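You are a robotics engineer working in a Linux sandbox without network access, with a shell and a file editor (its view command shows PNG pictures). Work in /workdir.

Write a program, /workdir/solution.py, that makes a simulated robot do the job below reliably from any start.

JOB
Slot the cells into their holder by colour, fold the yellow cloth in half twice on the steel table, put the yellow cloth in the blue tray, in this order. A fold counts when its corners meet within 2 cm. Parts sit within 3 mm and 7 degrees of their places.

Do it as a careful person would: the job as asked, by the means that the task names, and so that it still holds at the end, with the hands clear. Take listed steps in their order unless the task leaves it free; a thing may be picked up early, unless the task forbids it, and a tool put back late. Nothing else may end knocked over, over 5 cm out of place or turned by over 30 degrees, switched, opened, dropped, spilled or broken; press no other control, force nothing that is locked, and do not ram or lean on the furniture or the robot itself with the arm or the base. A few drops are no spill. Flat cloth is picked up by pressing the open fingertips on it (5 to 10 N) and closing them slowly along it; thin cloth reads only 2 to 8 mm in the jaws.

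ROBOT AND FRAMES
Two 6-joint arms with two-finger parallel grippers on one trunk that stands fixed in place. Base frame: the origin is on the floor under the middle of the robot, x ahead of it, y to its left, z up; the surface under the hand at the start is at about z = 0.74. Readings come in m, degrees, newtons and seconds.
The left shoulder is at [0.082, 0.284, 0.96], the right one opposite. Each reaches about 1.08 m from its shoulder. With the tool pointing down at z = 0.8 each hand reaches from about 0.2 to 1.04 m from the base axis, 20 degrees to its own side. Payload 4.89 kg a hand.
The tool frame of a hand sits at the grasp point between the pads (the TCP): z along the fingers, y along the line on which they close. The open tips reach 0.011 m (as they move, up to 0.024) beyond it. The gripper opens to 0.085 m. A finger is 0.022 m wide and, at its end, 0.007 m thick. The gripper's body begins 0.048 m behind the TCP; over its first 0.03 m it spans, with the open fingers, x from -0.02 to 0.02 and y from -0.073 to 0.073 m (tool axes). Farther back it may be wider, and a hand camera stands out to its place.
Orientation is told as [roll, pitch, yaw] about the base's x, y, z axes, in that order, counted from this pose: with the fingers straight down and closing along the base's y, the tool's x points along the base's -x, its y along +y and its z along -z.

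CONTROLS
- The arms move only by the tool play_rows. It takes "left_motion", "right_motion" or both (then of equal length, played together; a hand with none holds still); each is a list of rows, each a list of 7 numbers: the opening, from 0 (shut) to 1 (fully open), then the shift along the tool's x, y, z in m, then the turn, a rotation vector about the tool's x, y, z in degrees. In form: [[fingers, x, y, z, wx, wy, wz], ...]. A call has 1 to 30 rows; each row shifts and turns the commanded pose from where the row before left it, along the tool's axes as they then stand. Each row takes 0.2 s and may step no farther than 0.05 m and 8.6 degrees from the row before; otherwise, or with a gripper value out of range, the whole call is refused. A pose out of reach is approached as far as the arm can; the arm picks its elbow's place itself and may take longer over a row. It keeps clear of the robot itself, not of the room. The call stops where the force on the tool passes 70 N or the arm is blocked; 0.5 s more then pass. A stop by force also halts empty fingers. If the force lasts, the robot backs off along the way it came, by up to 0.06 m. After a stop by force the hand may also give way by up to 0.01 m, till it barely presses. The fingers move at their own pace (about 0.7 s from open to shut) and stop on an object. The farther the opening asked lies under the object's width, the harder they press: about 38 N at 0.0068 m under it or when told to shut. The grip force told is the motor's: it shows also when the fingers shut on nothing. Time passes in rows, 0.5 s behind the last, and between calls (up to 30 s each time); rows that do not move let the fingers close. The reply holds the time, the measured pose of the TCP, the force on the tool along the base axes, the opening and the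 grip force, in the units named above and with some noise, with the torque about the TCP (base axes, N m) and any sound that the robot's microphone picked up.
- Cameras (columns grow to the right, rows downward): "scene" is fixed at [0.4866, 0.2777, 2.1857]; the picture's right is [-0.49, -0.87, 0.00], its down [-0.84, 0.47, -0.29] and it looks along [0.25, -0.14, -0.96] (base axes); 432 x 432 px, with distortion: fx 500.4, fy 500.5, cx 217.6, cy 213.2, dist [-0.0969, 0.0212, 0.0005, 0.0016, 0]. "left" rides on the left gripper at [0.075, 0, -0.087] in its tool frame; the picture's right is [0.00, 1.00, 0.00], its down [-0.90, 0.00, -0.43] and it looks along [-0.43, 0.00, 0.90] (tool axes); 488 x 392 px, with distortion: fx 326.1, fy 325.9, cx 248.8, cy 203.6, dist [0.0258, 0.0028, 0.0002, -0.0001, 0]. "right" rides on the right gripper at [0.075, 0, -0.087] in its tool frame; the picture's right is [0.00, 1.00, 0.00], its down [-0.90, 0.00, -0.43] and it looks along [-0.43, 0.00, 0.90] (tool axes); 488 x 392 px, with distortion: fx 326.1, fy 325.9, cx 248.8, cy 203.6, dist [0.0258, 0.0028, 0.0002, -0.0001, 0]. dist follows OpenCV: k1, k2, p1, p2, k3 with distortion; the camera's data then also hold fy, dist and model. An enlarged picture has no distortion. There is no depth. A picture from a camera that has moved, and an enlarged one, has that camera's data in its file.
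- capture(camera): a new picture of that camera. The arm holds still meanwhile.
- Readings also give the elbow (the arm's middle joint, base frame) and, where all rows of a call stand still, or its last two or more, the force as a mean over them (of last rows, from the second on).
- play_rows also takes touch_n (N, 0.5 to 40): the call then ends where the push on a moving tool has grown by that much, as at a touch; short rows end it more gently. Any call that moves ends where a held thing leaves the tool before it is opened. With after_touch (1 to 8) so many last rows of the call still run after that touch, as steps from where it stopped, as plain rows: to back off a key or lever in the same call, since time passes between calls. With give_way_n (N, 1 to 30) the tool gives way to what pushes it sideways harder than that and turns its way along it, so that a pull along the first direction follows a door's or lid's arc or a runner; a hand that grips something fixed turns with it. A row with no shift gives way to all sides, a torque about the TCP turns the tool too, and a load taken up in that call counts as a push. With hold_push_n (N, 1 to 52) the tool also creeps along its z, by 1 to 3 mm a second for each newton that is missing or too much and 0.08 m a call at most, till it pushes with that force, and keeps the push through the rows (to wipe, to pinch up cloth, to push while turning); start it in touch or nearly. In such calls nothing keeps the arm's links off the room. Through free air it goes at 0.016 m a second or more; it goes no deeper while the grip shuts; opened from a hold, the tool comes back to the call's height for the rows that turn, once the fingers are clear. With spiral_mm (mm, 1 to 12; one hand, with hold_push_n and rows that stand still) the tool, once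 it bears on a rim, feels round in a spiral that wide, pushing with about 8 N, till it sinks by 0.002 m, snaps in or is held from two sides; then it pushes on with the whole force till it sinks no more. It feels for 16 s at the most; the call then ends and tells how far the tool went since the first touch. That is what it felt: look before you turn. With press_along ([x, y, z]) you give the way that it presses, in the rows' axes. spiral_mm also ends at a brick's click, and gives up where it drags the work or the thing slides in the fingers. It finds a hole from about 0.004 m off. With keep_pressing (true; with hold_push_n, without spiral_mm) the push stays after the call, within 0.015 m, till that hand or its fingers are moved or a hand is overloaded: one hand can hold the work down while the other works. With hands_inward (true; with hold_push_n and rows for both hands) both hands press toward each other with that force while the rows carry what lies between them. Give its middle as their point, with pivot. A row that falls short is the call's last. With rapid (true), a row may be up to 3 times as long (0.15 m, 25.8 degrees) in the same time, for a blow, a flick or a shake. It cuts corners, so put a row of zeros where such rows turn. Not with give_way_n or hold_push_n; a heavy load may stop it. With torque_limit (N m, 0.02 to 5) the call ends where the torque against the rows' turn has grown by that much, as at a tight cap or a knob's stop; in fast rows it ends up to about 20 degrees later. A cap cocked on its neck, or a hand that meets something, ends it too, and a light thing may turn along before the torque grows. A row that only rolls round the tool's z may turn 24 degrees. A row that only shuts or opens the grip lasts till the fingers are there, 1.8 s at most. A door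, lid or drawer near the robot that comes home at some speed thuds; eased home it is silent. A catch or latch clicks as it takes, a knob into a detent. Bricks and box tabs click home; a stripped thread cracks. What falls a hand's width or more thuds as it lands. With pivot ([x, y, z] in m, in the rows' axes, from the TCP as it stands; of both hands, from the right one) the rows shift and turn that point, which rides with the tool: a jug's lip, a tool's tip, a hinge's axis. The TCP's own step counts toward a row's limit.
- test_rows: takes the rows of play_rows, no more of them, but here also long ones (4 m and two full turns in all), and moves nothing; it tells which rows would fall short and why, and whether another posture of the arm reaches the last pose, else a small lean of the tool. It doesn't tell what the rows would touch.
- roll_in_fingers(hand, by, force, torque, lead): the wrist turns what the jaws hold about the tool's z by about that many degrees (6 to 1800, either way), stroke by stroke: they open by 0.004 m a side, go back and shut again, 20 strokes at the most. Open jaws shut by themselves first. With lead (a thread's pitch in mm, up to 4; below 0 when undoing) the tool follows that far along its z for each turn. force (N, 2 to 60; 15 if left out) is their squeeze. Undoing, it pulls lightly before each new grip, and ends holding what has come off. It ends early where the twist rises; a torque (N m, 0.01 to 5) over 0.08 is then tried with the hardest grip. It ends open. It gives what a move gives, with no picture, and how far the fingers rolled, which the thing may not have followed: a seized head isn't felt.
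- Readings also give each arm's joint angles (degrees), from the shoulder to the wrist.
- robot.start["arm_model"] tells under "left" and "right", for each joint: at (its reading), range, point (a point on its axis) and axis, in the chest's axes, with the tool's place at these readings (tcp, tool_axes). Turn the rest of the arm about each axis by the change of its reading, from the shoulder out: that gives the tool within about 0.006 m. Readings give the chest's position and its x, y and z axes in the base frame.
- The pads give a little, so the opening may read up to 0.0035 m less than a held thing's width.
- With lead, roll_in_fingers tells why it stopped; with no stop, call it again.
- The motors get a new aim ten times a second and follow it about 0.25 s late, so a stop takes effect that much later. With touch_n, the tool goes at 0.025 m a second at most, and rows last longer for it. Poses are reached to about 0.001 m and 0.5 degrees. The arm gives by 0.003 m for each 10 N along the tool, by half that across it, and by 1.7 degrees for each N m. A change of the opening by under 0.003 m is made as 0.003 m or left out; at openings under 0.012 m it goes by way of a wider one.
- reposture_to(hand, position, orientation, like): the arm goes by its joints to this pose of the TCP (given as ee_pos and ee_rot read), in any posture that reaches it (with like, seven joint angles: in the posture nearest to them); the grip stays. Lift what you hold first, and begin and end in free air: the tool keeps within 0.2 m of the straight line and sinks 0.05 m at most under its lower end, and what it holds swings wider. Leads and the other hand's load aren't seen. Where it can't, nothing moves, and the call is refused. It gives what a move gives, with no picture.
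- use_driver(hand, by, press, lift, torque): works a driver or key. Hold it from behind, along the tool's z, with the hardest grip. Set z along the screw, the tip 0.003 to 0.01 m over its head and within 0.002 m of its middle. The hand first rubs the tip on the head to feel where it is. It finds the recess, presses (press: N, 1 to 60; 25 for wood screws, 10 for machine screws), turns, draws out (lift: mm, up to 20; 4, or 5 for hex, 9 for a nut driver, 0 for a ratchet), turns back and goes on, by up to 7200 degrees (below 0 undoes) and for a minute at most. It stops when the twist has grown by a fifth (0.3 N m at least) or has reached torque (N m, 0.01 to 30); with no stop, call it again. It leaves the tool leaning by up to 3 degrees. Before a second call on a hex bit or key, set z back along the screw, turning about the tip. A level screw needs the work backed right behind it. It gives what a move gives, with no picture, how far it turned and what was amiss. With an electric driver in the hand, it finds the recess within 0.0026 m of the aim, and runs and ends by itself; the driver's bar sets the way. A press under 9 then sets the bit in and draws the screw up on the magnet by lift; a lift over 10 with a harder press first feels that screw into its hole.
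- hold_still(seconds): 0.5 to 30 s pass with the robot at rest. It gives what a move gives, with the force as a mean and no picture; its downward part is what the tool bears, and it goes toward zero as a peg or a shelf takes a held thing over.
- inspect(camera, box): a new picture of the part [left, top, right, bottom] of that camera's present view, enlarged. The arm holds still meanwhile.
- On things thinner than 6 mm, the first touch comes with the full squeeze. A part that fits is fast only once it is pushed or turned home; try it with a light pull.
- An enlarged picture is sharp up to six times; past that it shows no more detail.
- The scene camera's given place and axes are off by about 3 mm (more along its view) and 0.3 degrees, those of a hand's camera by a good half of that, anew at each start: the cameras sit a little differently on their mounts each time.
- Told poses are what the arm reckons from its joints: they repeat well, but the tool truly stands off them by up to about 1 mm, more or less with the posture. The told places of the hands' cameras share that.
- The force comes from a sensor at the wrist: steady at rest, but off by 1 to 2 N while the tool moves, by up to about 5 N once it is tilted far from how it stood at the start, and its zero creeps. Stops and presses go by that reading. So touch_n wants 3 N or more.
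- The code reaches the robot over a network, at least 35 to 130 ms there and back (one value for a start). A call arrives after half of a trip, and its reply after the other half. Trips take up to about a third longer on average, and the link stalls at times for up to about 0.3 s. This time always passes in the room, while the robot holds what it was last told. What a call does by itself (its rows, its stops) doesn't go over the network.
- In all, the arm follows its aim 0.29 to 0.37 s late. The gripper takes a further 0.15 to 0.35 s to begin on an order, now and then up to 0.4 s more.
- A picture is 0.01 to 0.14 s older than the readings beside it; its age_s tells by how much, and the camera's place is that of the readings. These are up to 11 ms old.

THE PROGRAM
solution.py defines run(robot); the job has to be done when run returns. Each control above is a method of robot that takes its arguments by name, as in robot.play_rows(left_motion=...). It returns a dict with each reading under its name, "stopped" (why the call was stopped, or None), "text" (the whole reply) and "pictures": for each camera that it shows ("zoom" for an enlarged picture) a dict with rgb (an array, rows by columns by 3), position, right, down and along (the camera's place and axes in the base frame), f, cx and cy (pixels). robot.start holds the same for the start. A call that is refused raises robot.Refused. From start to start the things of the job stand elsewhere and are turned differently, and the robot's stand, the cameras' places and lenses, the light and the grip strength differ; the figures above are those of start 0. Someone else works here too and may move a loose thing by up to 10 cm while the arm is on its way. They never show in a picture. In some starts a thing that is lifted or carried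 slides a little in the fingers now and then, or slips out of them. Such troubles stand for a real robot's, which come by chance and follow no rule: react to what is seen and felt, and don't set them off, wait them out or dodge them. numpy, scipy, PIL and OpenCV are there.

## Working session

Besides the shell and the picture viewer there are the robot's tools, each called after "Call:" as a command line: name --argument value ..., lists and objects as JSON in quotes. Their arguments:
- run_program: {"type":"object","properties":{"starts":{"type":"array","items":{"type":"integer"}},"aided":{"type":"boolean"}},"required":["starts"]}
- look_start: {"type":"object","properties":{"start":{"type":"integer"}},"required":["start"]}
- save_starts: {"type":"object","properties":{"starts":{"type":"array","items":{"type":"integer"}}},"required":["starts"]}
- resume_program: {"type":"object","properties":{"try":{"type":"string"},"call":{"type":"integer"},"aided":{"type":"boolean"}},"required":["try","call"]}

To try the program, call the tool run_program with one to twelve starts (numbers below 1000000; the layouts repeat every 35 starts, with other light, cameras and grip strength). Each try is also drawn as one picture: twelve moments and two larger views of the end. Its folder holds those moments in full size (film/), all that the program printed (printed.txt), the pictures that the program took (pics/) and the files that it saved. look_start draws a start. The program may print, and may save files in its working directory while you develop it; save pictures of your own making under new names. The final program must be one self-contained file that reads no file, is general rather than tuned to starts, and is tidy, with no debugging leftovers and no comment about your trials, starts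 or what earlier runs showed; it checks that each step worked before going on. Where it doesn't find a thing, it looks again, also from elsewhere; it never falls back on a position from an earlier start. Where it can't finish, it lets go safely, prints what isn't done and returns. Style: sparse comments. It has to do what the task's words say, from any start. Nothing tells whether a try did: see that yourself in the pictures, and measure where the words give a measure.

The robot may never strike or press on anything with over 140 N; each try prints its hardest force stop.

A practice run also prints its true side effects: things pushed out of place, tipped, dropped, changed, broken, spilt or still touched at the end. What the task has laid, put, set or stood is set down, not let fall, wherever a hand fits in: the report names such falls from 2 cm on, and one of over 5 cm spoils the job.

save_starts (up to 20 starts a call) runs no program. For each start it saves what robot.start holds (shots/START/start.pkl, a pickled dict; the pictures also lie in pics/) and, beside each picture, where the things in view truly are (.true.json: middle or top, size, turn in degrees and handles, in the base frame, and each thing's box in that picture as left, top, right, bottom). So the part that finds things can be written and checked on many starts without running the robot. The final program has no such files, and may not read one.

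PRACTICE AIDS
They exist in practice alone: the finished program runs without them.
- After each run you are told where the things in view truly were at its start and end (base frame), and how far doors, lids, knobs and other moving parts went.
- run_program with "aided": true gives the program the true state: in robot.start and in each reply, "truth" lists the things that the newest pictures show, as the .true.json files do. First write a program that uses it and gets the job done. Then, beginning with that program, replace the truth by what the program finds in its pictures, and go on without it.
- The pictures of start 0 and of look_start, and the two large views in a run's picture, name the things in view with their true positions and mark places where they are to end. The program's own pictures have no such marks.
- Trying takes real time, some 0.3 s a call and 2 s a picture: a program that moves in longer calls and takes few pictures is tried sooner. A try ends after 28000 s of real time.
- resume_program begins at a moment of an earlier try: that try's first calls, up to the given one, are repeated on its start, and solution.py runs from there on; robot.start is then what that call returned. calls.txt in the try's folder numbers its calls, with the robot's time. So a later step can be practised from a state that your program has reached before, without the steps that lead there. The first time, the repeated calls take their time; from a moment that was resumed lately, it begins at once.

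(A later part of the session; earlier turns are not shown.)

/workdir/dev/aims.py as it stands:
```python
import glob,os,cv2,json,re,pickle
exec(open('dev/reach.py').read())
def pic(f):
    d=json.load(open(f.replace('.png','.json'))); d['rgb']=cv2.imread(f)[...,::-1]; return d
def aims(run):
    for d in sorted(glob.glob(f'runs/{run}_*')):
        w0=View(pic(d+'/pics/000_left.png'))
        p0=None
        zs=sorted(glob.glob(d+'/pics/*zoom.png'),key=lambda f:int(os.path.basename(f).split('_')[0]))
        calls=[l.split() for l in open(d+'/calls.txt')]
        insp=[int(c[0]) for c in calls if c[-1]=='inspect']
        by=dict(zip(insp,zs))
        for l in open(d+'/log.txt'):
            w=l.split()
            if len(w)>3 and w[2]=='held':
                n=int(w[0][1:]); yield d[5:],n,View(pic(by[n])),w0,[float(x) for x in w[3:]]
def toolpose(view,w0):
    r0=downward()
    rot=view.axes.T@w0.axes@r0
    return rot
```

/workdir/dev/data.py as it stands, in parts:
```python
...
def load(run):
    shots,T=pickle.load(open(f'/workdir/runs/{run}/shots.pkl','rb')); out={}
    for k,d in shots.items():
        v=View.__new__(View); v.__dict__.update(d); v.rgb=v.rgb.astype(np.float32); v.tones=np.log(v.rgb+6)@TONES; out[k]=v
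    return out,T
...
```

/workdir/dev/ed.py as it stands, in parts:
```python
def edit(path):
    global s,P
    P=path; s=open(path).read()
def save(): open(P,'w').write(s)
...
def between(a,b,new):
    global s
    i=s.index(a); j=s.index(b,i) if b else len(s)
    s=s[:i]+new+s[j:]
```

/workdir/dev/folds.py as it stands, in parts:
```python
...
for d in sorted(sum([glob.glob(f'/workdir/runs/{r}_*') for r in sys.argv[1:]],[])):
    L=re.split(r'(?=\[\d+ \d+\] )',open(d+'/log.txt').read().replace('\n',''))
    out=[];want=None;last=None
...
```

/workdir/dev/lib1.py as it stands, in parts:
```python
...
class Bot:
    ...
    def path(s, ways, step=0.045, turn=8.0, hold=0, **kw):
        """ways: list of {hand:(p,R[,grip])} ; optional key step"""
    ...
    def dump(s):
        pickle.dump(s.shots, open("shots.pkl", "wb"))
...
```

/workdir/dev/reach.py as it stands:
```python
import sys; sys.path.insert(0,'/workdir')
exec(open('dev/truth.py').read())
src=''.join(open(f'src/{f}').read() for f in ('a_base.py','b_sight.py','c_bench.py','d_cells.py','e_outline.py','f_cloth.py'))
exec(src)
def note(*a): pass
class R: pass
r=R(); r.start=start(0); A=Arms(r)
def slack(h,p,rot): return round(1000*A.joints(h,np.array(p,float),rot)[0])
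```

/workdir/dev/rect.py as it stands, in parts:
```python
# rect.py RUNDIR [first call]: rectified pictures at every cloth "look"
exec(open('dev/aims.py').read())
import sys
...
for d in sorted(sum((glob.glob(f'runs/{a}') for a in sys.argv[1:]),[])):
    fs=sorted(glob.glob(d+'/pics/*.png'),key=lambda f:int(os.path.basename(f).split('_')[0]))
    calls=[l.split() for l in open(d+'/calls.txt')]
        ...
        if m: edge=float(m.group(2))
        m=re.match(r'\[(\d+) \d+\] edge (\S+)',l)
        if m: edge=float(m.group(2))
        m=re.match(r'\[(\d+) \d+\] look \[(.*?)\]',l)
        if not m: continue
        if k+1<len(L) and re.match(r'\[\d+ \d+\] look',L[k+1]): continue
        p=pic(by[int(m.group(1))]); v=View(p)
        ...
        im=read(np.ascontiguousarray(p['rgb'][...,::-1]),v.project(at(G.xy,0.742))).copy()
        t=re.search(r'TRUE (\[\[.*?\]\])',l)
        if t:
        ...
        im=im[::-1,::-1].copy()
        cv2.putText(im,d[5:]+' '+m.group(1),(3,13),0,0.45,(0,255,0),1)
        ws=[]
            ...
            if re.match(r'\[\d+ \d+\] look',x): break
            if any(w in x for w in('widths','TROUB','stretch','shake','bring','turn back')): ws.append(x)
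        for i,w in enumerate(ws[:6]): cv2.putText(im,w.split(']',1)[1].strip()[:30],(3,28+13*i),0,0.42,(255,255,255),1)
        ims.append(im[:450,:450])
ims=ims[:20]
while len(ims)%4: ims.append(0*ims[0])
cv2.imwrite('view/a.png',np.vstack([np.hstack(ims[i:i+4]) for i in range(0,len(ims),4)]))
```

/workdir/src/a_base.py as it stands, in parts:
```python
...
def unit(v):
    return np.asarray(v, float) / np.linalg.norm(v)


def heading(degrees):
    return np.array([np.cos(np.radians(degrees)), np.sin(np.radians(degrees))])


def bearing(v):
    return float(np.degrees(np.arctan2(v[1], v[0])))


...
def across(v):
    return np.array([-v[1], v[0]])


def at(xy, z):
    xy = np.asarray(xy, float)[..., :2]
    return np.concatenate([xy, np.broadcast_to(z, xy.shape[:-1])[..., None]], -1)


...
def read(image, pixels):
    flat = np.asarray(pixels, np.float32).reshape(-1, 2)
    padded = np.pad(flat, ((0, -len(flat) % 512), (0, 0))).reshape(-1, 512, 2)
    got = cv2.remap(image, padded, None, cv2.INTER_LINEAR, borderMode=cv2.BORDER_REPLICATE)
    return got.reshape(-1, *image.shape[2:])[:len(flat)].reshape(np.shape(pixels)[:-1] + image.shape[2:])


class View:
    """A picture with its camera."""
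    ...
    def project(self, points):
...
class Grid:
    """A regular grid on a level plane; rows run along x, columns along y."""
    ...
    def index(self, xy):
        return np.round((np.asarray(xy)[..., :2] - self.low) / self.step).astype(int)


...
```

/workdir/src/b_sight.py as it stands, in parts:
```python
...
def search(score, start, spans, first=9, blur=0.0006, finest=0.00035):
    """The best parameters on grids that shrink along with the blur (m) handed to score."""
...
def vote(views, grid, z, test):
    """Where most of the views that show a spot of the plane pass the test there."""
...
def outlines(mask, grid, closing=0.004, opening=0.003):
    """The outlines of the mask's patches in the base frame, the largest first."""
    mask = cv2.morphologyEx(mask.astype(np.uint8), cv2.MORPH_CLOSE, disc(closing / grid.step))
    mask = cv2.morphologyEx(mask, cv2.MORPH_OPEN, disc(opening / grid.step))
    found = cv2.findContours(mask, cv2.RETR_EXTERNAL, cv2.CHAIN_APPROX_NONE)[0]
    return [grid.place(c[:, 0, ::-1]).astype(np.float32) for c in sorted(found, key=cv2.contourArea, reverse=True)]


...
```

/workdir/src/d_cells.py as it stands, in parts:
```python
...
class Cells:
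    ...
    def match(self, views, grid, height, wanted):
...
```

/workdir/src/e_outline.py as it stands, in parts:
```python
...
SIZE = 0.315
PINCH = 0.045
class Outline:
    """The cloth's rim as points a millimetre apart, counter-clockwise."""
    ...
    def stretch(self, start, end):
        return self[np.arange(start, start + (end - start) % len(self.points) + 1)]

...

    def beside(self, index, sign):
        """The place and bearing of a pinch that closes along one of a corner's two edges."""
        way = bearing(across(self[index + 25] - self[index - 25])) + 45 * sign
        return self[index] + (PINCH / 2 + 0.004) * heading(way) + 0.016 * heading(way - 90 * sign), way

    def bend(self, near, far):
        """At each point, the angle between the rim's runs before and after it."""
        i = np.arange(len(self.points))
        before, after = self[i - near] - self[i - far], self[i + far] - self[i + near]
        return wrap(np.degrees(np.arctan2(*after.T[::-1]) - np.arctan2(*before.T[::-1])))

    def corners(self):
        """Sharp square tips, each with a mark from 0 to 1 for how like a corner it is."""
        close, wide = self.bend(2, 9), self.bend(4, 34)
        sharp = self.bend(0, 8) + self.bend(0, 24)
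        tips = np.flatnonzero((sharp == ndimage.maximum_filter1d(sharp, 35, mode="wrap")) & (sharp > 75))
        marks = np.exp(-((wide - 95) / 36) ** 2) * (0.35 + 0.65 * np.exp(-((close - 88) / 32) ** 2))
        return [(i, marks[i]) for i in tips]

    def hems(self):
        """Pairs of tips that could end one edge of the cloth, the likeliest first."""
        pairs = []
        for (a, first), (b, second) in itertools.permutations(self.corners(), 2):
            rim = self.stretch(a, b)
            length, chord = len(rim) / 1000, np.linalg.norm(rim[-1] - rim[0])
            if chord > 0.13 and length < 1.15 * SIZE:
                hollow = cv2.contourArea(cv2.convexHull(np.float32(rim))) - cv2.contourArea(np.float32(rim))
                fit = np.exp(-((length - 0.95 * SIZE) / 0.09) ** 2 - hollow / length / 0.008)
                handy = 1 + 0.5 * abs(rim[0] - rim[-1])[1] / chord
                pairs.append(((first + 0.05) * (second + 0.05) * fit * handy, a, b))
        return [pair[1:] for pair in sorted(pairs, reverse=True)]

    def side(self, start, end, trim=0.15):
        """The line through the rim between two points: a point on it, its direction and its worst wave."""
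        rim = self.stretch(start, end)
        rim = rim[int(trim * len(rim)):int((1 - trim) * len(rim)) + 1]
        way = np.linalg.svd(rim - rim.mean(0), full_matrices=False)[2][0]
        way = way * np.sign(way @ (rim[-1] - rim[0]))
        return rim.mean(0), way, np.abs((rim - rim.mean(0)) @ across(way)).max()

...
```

View /workdir/view/a.png

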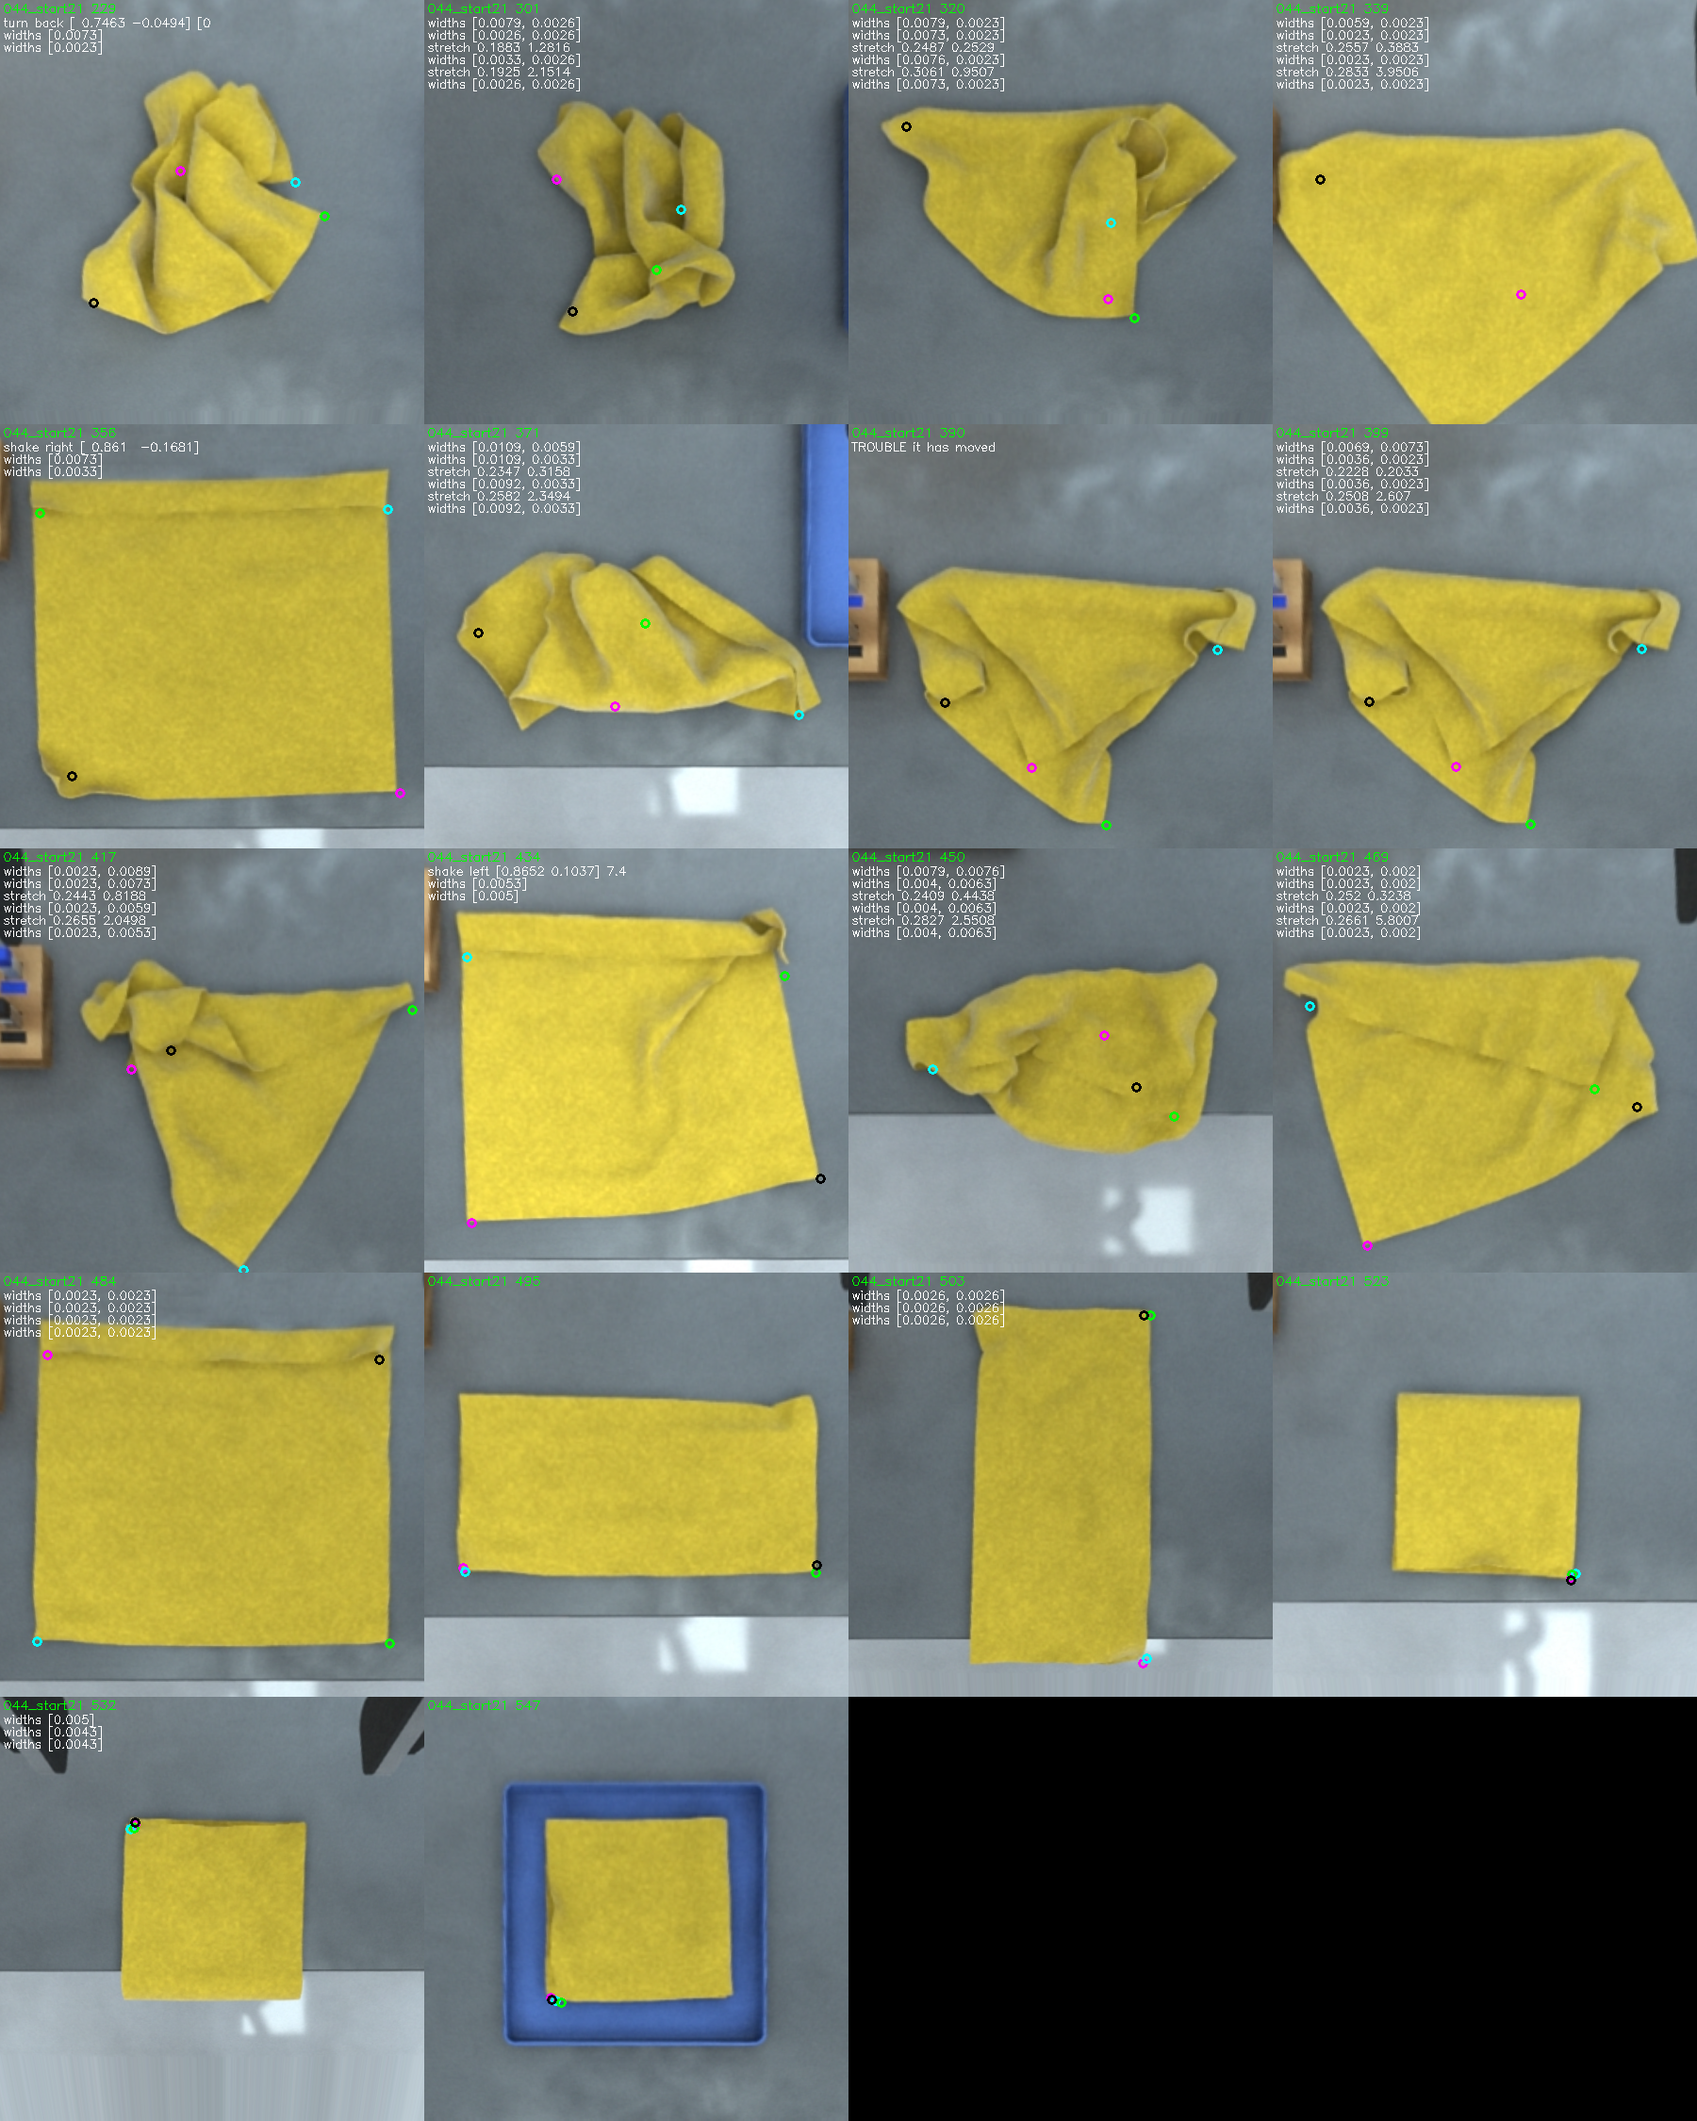

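```bash
cd /workdir && sed -i 's/ims=ims\[:20\]/ims=[cv2.resize(i,(310,310),interpolation=cv2.INTER_AREA) for i in ims[:36]]/; s/len(ims)%4/len(ims)%6/; s/ims\[i:i+4\]/ims[i:i+6]/; s/len(ims),4)/len(ims),6)/; s/0,0.45,(0,255,0),1/0,0.6,(0,255,0),1/; s/(3,28+13\*i),0,0.42/(3,32+17*i),0,0.55/' dev/rect.py && python3 dev/rect.py 044_start56 044_start852061
```

```text
(no output)
```

View /workdir/view/a.png

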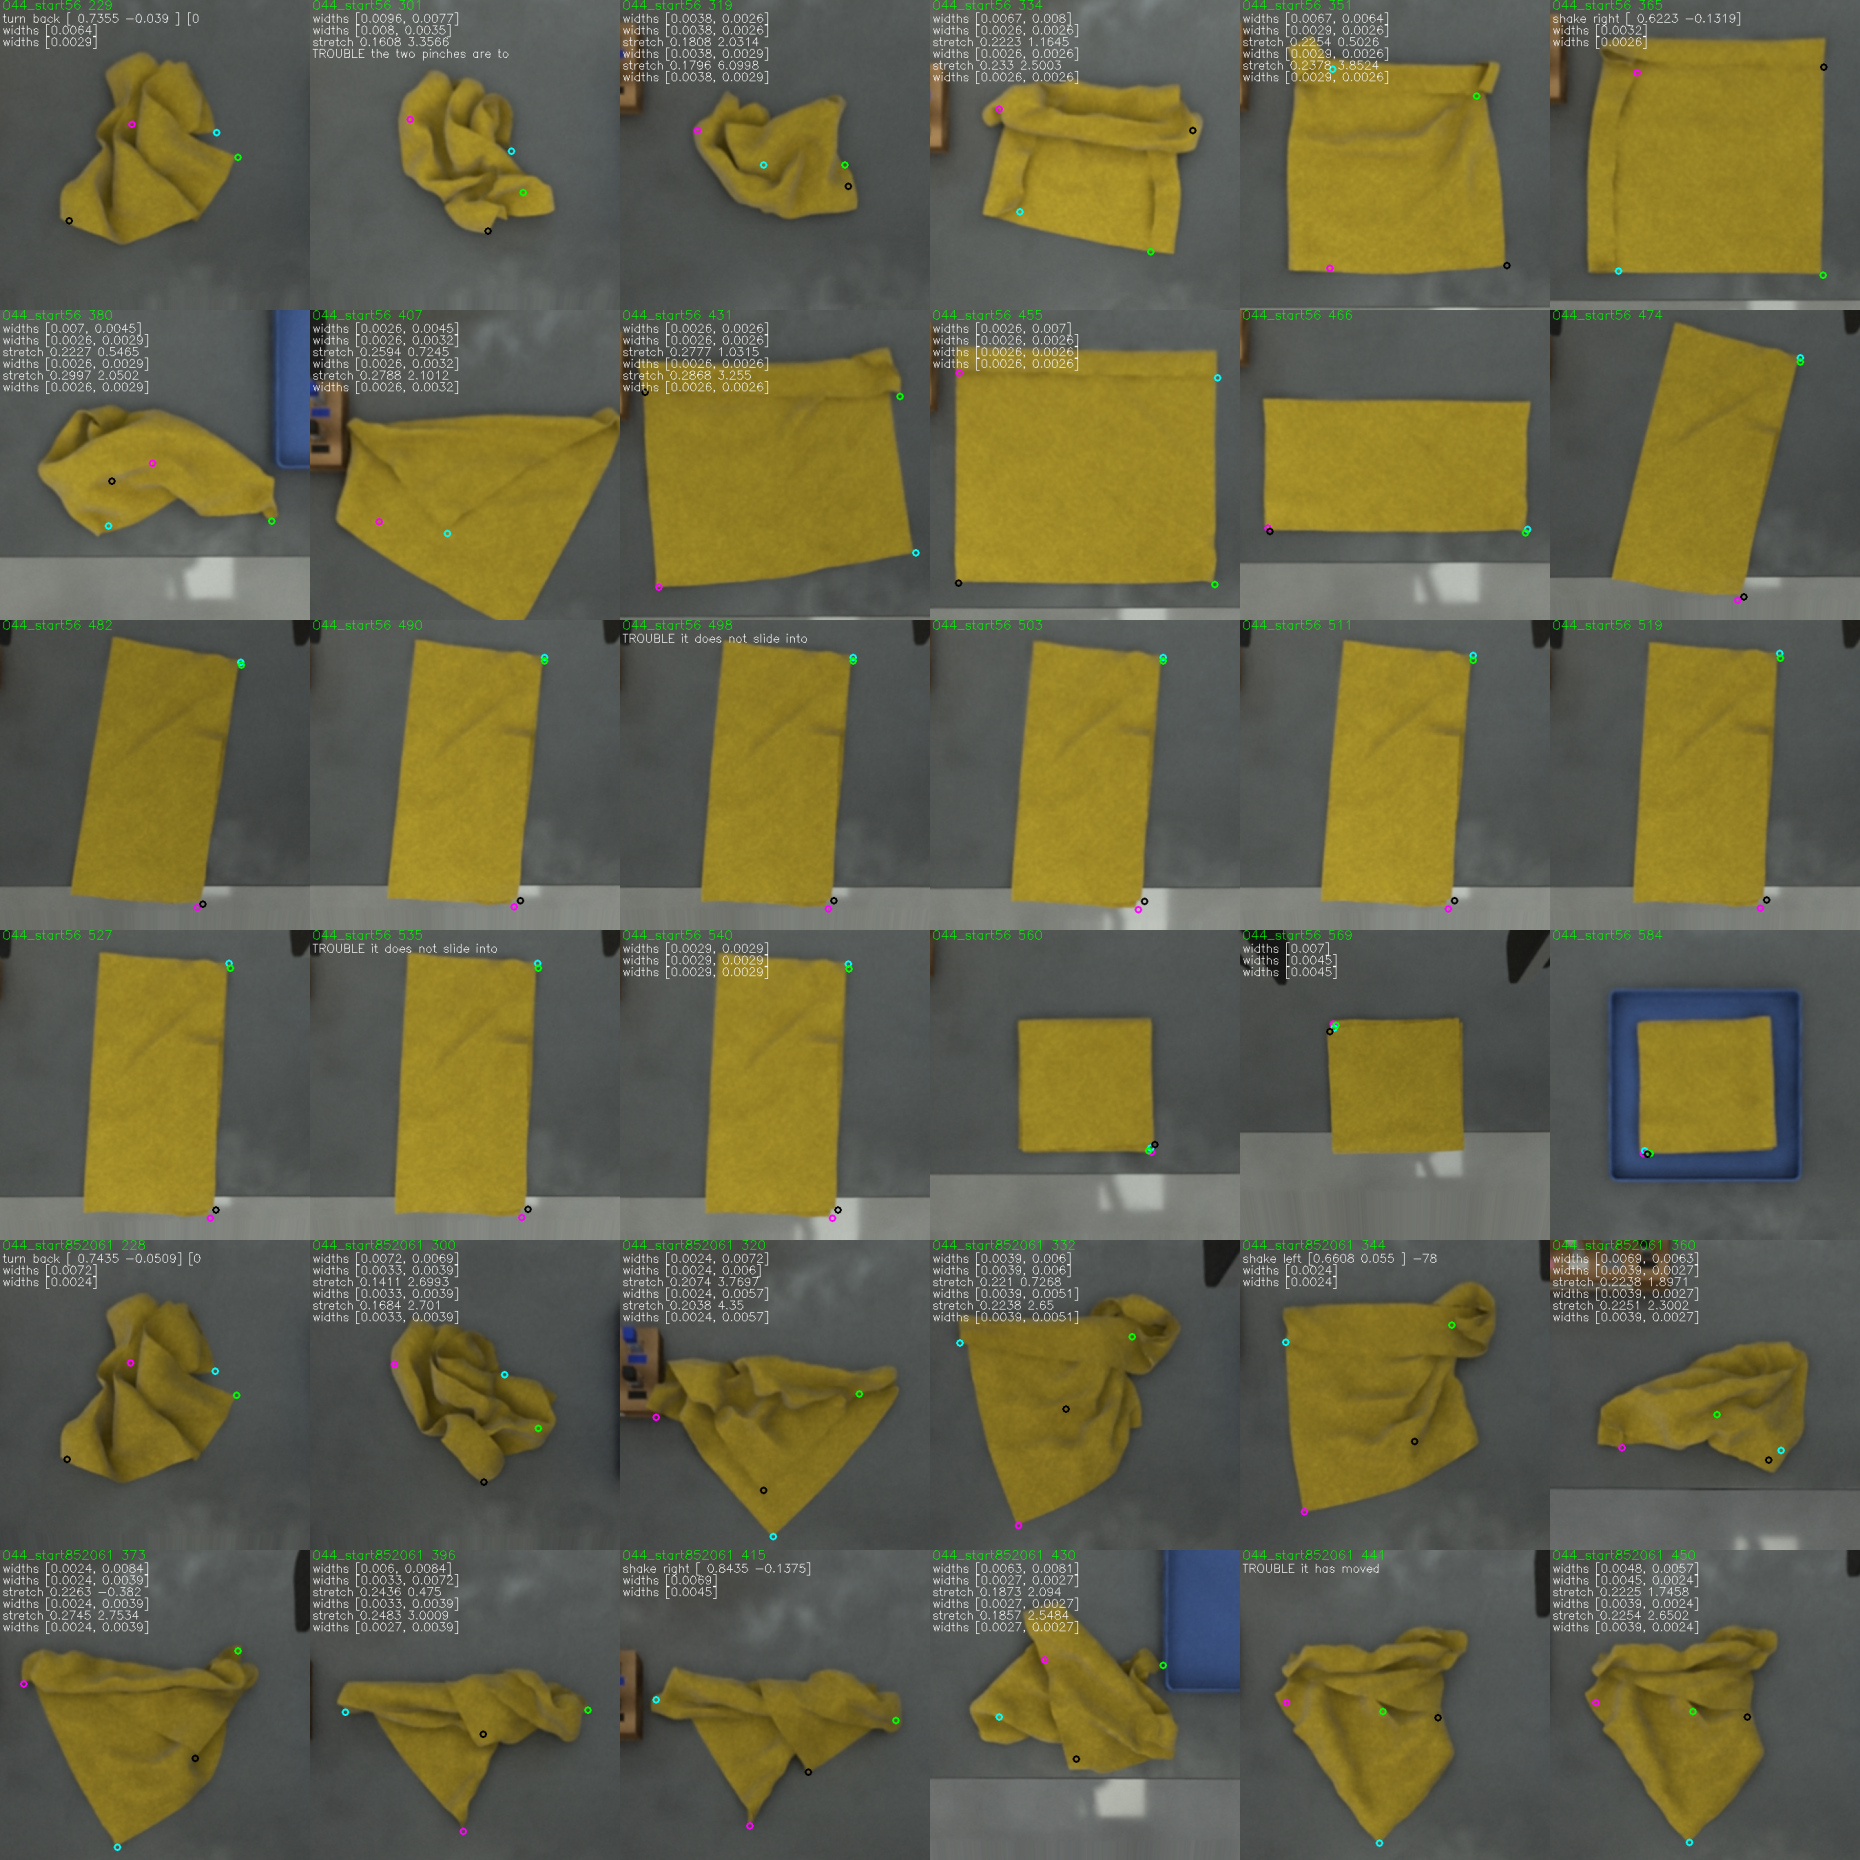

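```bash
cd /workdir && cat dev/clothonly.py; cat dev/folds.py; cat > dev/states.py <<'EOF'
exec(open('dev/aims.py').read())
out=[]
for d in sorted(glob.glob('runs/0[2-9]*')):
    if not os.path.exists(d+'/log.txt') or not os.path.exists(d+'/calls.txt'): continue
    fs=sorted(glob.glob(d+'/pics/*.png'),key=lambda f:int(os.path.basename(f).split('_')[0]))
    calls=[l.split() for l in open(d+'/calls.txt')]
    caps=[int(c[0]) for c in calls if c[-1] in('inspect','capture')]
    L=re.split(r'(?=\[\d+ \d+\] )',open(d+'/log.txt').read().replace('\n',''))
    fs=[f for f in fs if not os.path.basename(f).startswith('000')]
    if len(caps)!=len(fs): continue
    by=dict(zip(caps,fs)); edge=None; last='start'; tray=holder=None
    for k,l in enumerate(L):
        m=re.match(r'\[(\d+) \d+\] bench \S+ (\S+) (.*)',l)
        if m:
            edge=float(m.group(2))
            try: tray,holder=eval('['+m.group(3).replace(') (','), (')+']',{'array':np.array})
            except Exception as e: pass
        m=re.match(r'\[(\d+) \d+\] edge (\S+)',l)
        if m: edge=float(m.group(2))
        m=re.match(r'\[(\d+) \d+\] look \[(.*?)\]',l)
        if not m or edge is None: continue
        if k+1<len(L) and re.match(r'\[\d+ \d+\] look',L[k+1]): continue
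        nxt=[]
        for x in L[k+1:]:
            if re.match(r'\[\d+ \d+\] look',x): break
            nxt.append(x.split('] ',1)[1])
        t=re.search(r'TRUE (\[\[.*?\]\])',l)
        act='shake' if any(x.startswith('shake') for x in nxt) else 'trouble' if any(x.startswith('TROUB') for x in nxt) else 'bring' if any(x.startswith('bring') for x in nxt) and any(x.startswith('slide') for x in nxt) else 'spread' if any('stretch' in x for x in nxt) else 'back' if any(x.startswith('turn back') for x in nxt) else 'other'
        if t and any(x.startswith('spread') for x in nxt) and int(m.group(1)) in by and tray is not None:
            v=View(pic(by[int(m.group(1))]))
            mid=np.array([float(x) for x in m.group(2).split()])+[edge,0]
            grid=Grid(mid-0.3,mid+0.3,0.001)
            f=outlines(vote([v],grid,0.7414,is_cloth),grid,0.002,0.002)
            if f: out.append(dict(run=d[5:],call=int(m.group(1)),file=by[int(m.group(1))],pts=f[0],edge=edge,tray=tray,holder=holder,last=last,act=act,true=np.array(eval(t.group(1)))/1000+[edge,0,0]))
        last=act
pickle.dump(out,open('dev/states.pkl','wb'))
import collections; print(len(out),collections.Counter(s['last'] for s in out), collections.Counter(s['run'][:3] for s in out))
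EOF
python3 dev/states.py
```

```text
def run(robot):
    arms = Arms(robot)
    bench = Bench(arms)
    bench.explore()
    cloth = Cloth(arms, bench)
    try:
        cloth.fold_and_stow()
    except Trouble as t:
        print("GAVE UP", t)
    arms.look("right")
    note("END", true_corners(cloth))
import sys,glob,re,numpy as np
for d in sorted(sum([glob.glob(f'/workdir/runs/{r}_*') for r in sys.argv[1:]],[])):
    L=re.split(r'(?=\[\d+ \d+\] )',open(d+'/log.txt').read().replace('\n',''))
    out=[];want=None;last=None
    for l in L:
        m=re.match(r'\[(\d+) (\d+)\] +(\S+)(.*)',l)
        if not m: continue
        k=m.group(3)
        P=np.array(eval(l.split('TRUE')[1])) if 'TRUE' in l else None
        if k=='first': want='f1'; near=np.argsort(last[:,0])[:2]; out.append(f'near{sorted(last[near,0].tolist())}')
        if k=='fold': want='f2'; up=np.argsort(last[:,0])[:2]
        if k=='look' and P is not None:
            last=P
            if want=='f1':
                far=[i for i in range(4) if i not in near]
                out.append('f1 '+str([(P[n]-P[min(far,key=lambda f:np.linalg.norm(P[f]-P[n]))])[:2].tolist() for n in sorted(near,key=lambda n:-P[n,1])]).replace(' ',''))
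            if want=='f2':
                lo=[i for i in range(4) if i not in up]
                out.append('f2 '+str((P[up].mean(0)-P[lo].mean(0))[:2].tolist()).replace(' ',''))
            want=None
        if k=='END' and P is not None: out.append('end '+str(np.ptp(P,axis=0).tolist()).replace(' ',''))
    print(d.split('/')[-1],*out)
187 Counter({'spread': 60, 'trouble': 54, 'start': 43, 'shake': 22, 'back': 5, 'other': 3}) Counter({'044': 67, '036': 40, '022': 33, '038': 18, '042': 15, '023': 14})
```

```bash
cd /workdir && python3 dev/folds.py 036 038 039 040 042 044 | cut -c1-200; for d in runs/039* runs/042*; do echo $d $(grep -c '\] spread' $d/log.txt) $(grep -c '\] slide' $d/log.txt) $(grep -c TROUBLE $d/log.txt); done
```

```text
036_start0 near[64, 81] f1 [[-63,46],[-34,-20]] end [108,102,5]
036_start10 near[33, 51] f1 [[-6,7],[-5,2]] f2 [9.5,0.5] end [12,6,7]
036_start11 near[49, 54] f1 [[-6,4],[-6,3]] f2 [2.0,4.0] end [10,5,6]
036_start18 near[33, 54] f1 [[-1,5],[-5,3]] f2 [8.5,1.5] end [9,5,8]
036_start2 near[32, 35] f1 [[-5,4],[-7,6]] f2 [5.5,-2.5] end [104,254,8]
036_start21 end [59,37,0]
036_start25 near[47, 52] f1 [[-5,5],[-7,1]] f2 [0.5,-0.5] end [9,3,8]
036_start32 near[33, 35] f1 [[-4,5],[-6,1]] f2 [2.0,2.0] end [7,4,10]
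036_start33 near[35, 38] f1 [[-2,7],[-5,3]] f2 [6.5,5.5] end [11,7,9]
036_start4 near[7, 38] f1 [[-29,128],[-115,32]] end [110,119,13]
036_start6 near[29, 36] f1 [[-6,5],[-7,2]] f2 [0.0,4.0] end [249,92,20]
036_start9 near[53, 85] f1 [[-4,5],[-6,-2]] f2 [2.0,2.0] end [10,4,8]
038_start0 near[37, 53] f1 [[-5,5],[-4,2]] f2 [-1.0,7.5] end [12,6,7]
038_start19 near[17, 17] f1 [[-5,5],[-5,3]] f2 [4.0,1.5] end [6,3,6]
038_start2 near[20, 34] f1 [[-4,9],[-6,5]] f2 [5.0,-4.5] end [9,3,9]
038_start20 near[-1, 58] f1 [[-4,7],[-6,6]] f2 [2.5,0.5] end [13,5,7]
038_start21 near[6, 23] f1 [[-4,7],[-5,2]] f2 [-0.5,-1.0] end [9,7,10]
038_start24 near[31, 31] f1 [[25,22],[-6,16]] near[27, 40] f1 [[-8,-9],[-5,-5]] f2 [7.5,3.5] end [12,7,12]
038_start26 near[31, 33] f1 [[-5,4],[-6,1]] f2 [0.0,2.0] end [6,3,8]
038_start3 near[17, 24] f1 [[-7,8],[-8,6]] f2 [3.5,1.0] end [11,2,7]
038_start34 near[17, 20] f1 [[-3,7],[-5,-1]] f2 [5.0,3.0] end [16,6,12]
038_start4 near[44, 52] f1 [[-3,7],[-3,3]] f2 [6.5,0.5] end [7,4,8]
038_start5 near[28, 30] f1 [[-8,7],[-7,1]] f2 [5.0,5.0] end [13,5,10]
038_start6 near[16, 17] f1 [[-3,6],[-5,3]] f2 [3.5,1.5] end [7,2,9]
runs/039_start36 1 4 0
runs/039_start42 1 3 0
runs/039_start43 1 2 0
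runs/039_start47 1 2 0
runs/039_start48 1 2 0
runs/039_start49 1 2 0
runs/039_start50 12 3 7
runs/039_start51 10 3 6
runs/039_start52 1 2 0
runs/039_start57 1 2 0
runs/039_start58 1 2 0
runs/039_start62 1 2 0
runs/042_start1 1 2 0
runs/042_start12 1 2 0
runs/042_start19 1 2 0
runs/042_start28 1 2 0
runs/042_start29 1 2 0
runs/042_start30 1 4 0
runs/042_start31 1 2 0
runs/042_start4 1 3 0
runs/042_start50 1 5 1
runs/042_start51 1 2 0
runs/042_start7 1 2 0
runs/042_start8 4 3 1Traceback (most recent call last):
  File "/workdir/dev/folds.py", line 10, in <module>
    if k=='first': want='f1'; near=np.argsort(last[:,0])[:2]; out.append(f'near{sorted(last[near,0].tolist())}')
                                              ~~~~^^^^^
TypeError: 'NoneType' object is not subscriptable
```

```bash
cd /workdir && python3 dev/folds.py 042 044 | cut -c1-200; grep -n "def outlines" -A14 src/b_sight.py; grep -n "def bounds" -A8 src/b_sight.py;  grep -n "def is_cloth" -A6 src/b_sight.py; cat dev/judge.py
```

```text
042_start1 near[27, 36] f1 [[-3,1],[-3,5]] f2 [2.5,-2.5] end [11,5,4]
042_start12 near[34, 35] f1 [[-5,-2],[-4,3]] f2 [-2.0,-2.0] end [7,9,11]
042_start19 near[33, 40] f1 [[-6,0],[-4,2]] f2 [1.0,2.0] end [14,7,7]
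042_start28 near[33, 38] f1 [[-5,3],[-6,7]] f2 [-1.5,1.0] end [6,5,6]
042_start29 near[20, 23] f1 [[-6,2],[-6,1]] f2 [0.0,0.0] end [11,6,5]
042_start30 near[31, 33] f1 [[-6,4],[-6,6]] f2 [-1.0,-6.0] end [8,6,5]
042_start31 near[22, 33] f1 [[-5,3],[-7,4]] f2 [2.0,-5.5] end [7,4,4]
042_start4 near[7, 39] f1 [[-4,0],[-6,3]] f2 [1.5,-5.0] end [4,4,5]
042_start50 near[36, 36] f1 [[-5,4],[-7,4]] f2 [-3.5,0.0] end [5,7,5]
042_start51 near[29, 36] f1 [[-3,2],[-5,4]] f2 [4.5,-5.0] end [6,5,7]
042_start7 near[33, 33] f1 [[-5,3],[-6,0]] f2 [-1.0,-2.5] end [7,5,6]
042_start8 near[17, 47] f1 [[0,-5],[-6,3]] f2 [3.5,-3.0] end [7,7,5]
044_start1
044_start126 end [85,202,147]
044_start18
044_start19
044_start21 near[35, 37] f1 [[-3,-2],[-7,1]] f2 [1.5,-1.5] end [4,9,6]
044_start3
044_start56 near[30, 32] f1 [[-4,-3],[-4,3]] f2 [1.0,-4.0] end [4,8,4]
044_start6
044_start852061 end [168,203,10]
044_start9
044_start91 end [235,313,10]
78:def outlines(mask, grid, closing=0.004, opening=0.003):
79-    """The outlines of the mask's patches in the base frame, the largest first."""
80-    mask = cv2.morphologyEx(mask.astype(np.uint8), cv2.MORPH_CLOSE, disc(closing / grid.step))
81-    mask = cv2.morphologyEx(mask, cv2.MORPH_OPEN, disc(opening / grid.step))
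82-    found = cv2.findContours(mask, cv2.RETR_EXTERNAL, cv2.CHAIN_APPROX_NONE)[0]
83-    return [grid.place(c[:, 0, ::-1]).astype(np.float32) for c in sorted(found, key=cv2.contourArea, reverse=True)]
84-
85-
86-def bounds(outline):
87-    """The middle of the smallest rectangle round the points, its sizes along x and y, and its turn."""
88-    middle, size, angle = cv2.minAreaRect(np.float32(outline))
89-    yaw = wrap(angle, 90)
90-    return np.array(middle), np.array(size if round((angle - yaw) / 90) % 2 == 0 else size[::-1]), yaw
91-
92-
86:def bounds(outline):
87-    """The middle of the smallest rectangle round the points, its sizes along x and y, and its turn."""
88-    middle, size, angle = cv2.minAreaRect(np.float32(outline))
89-    yaw = wrap(angle, 90)
90-    return np.array(middle), np.array(size if round((angle - yaw) / 90) % 2 == 0 else size[::-1]), yaw
91-
92-
93-# ---------------------------------------------------------------- the table and what stands on it
94-
52:def is_cloth(t):
53-    return (t[..., 2] > 0.6) & (np.abs(t[..., 1] - 0.14 * t[..., 2]) < 0.16)
54-
55-
56-def is_wood(t):
57-    return (np.abs(t[..., 2] - 0.65) < 0.33) & (np.abs(t[..., 1] - 0.5 * t[..., 2]) < 0.11)
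58-
# paste-free check: reads the reply text saved by hand is not available, so this only lists printed.txt
import sys,glob
for d in sorted(glob.glob(f'runs/{sys.argv[1]}_*')): print(d,open(d+'/printed.txt').read().strip().replace('\n',' | '))
```

```bash
cd /workdir && cp -r src dev/src_v2 && cat dev/ed.py && cat > dev/e13.py <<'EOF'
exec(open('dev/ed.py').read())
edit('src/e_outline.py')
between('    def beside(self, index, sign):','    def bend(self, near, far):','''    def beside(self, index, sign):
        """The place and bearing of a pinch across the rim that leads to the point; at a tip it follows the next."""
        way = bearing(across(self[index + 25] - self[index - 25]))
        way += 45 * sign * (self.bend(0, 25)[index % len(self.points)] > 30)
        return self[index] + (PINCH / 2 + 0.004) * heading(way) + 0.016 * heading(way - 90 * sign), way

''')
between('    def hems(self):','    def side(self, start, end','''    def straight(self, index, sign):
        """For how many points the rim runs straight on from this one."""
        rim = self[index + sign * np.arange(int(1000 * SIZE) + 10)] - self[index]
        return max(n for n in range(4, len(rim), 4) if np.abs(rim[:n] @ across(unit(rim[n]))).max() < 0.003 + 3e-5 * n)

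    def hems(self, held=None):
        """Marked stretches of the rim that could be an edge of the cloth or part of one, the best first.
        If it was just spread, held is the way to the edge that was in the fingers and lies bunched."""
        tips, found = dict(self.corners()), []
        ahead = np.zeros(2) if held is None else held
        marks = {i: 0.05 + mark * (0.3 if self[i] @ ahead > (self.points @ ahead).max() - 0.05 and ahead.any() else 1)
                 for i, mark in tips.items()}
        for a, b in itertools.permutations(tips, 2):
            rim = self.stretch(a, b)
            length, chord = len(rim) / 1000, np.linalg.norm(rim[-1] - rim[0])
            if chord > 0.13 and length < 1.15 * SIZE:
                hollow = cv2.contourArea(cv2.convexHull(np.float32(rim))) - cv2.contourArea(np.float32(rim))
                fit = np.exp(-((length - 0.95 * SIZE) / 0.09) ** 2 - hollow / length / 0.008)
                tucked = ahead.any() and length < SIZE - 0.02
                found.append((marks[a] * marks[b] * fit * (0.3 if tucked else 1), a, b))
        for a, sign in itertools.product(tips, (1, -1)):
            b = a + sign * (self.straight(a, sign) - 45)
            length = np.linalg.norm(self[b] - self[a])
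            if length > 0.13 and (self[b] - self[a]) @ ahead > 0.4 * length:
                found.append((2 * marks[a] * length, *sorted((a, b))))
        return sorted(((mark * (1 + 0.5 * abs(unit(self[a] - self[b])[1])), a, b) for mark, a, b in found), reverse=True)

''')
save()
EOF
python3 dev/e13.py; cat > dev/choice.py <<'EOF'
exec(open('dev/aims.py').read())
import sys
S=pickle.load(open('dev/states.pkl','rb'))
S=[s for s in S if s['last']==sys.argv[1]][int(sys.argv[2]):][:36]
ims=[]
for s in S:
    o=Outline(s['pts']); p=pic(s['file']); v=View(p)
    mid=(o.points.min(0)+o.points.max(0))/2
    G=Grid(mid-0.19,mid+0.19,0.38/310)
    im=read(np.ascontiguousarray(p['rgb'][...,::-1]),v.project(at(G.xy,0.742))).copy()[:310,:310]
    P=lambda q:tuple(map(int,G.index(q)[::-1]))
    for c in s['true']: cv2.circle(im,P(c),4,(255,0,255),1)
    H=o.hems(heading(0) if s['last']=='spread' else None)
    for r,(m,a,b) in list(enumerate(H[:2]))[::-1]:
        cv2.line(im,P(o[a]),P(o[b]),[(0,0,255),(255,128,0)][r],[2,1][r])
    if H:
        for i,sg in ((H[0][1],1),(H[0][2],-1)):
            xy,way=o.beside(i,sg)
            for k in(-1,1):
                c=xy+k*PINCH/2*heading(way); cv2.line(im,P(c+0.011*heading(way+90)),P(c-0.011*heading(way+90)),(0,0,0),2)
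    im=im[::-1,::-1].copy()
    cv2.putText(im,s['run']+' '+str(s['call']),(3,11),0,0.4,(0,255,0),1)
    cv2.putText(im,' '.join(f'{h[0]:.2f}' for h in H[:4]),(3,25),0,0.4,(255,255,255),1)
    ims.append(im)
while len(ims)%6: ims.append(0*ims[0])
cv2.imwrite('view/a.png',np.vstack([np.hstack(ims[i:i+6]) for i in range(0,len(ims),6)]))
EOF
python3 dev/choice.py spread 24
```

```text
def edit(path):
    global s,P
    P=path; s=open(path).read()
def save(): open(P,'w').write(s)
def rep(a,b):
    global s
    assert s.count(a)==1,(s.count(a),a)
    s=s.replace(a,b)
def between(a,b,new):
    global s
    i=s.index(a); j=s.index(b,i) if b else len(s)
    s=s[:i]+new+s[j:]
```

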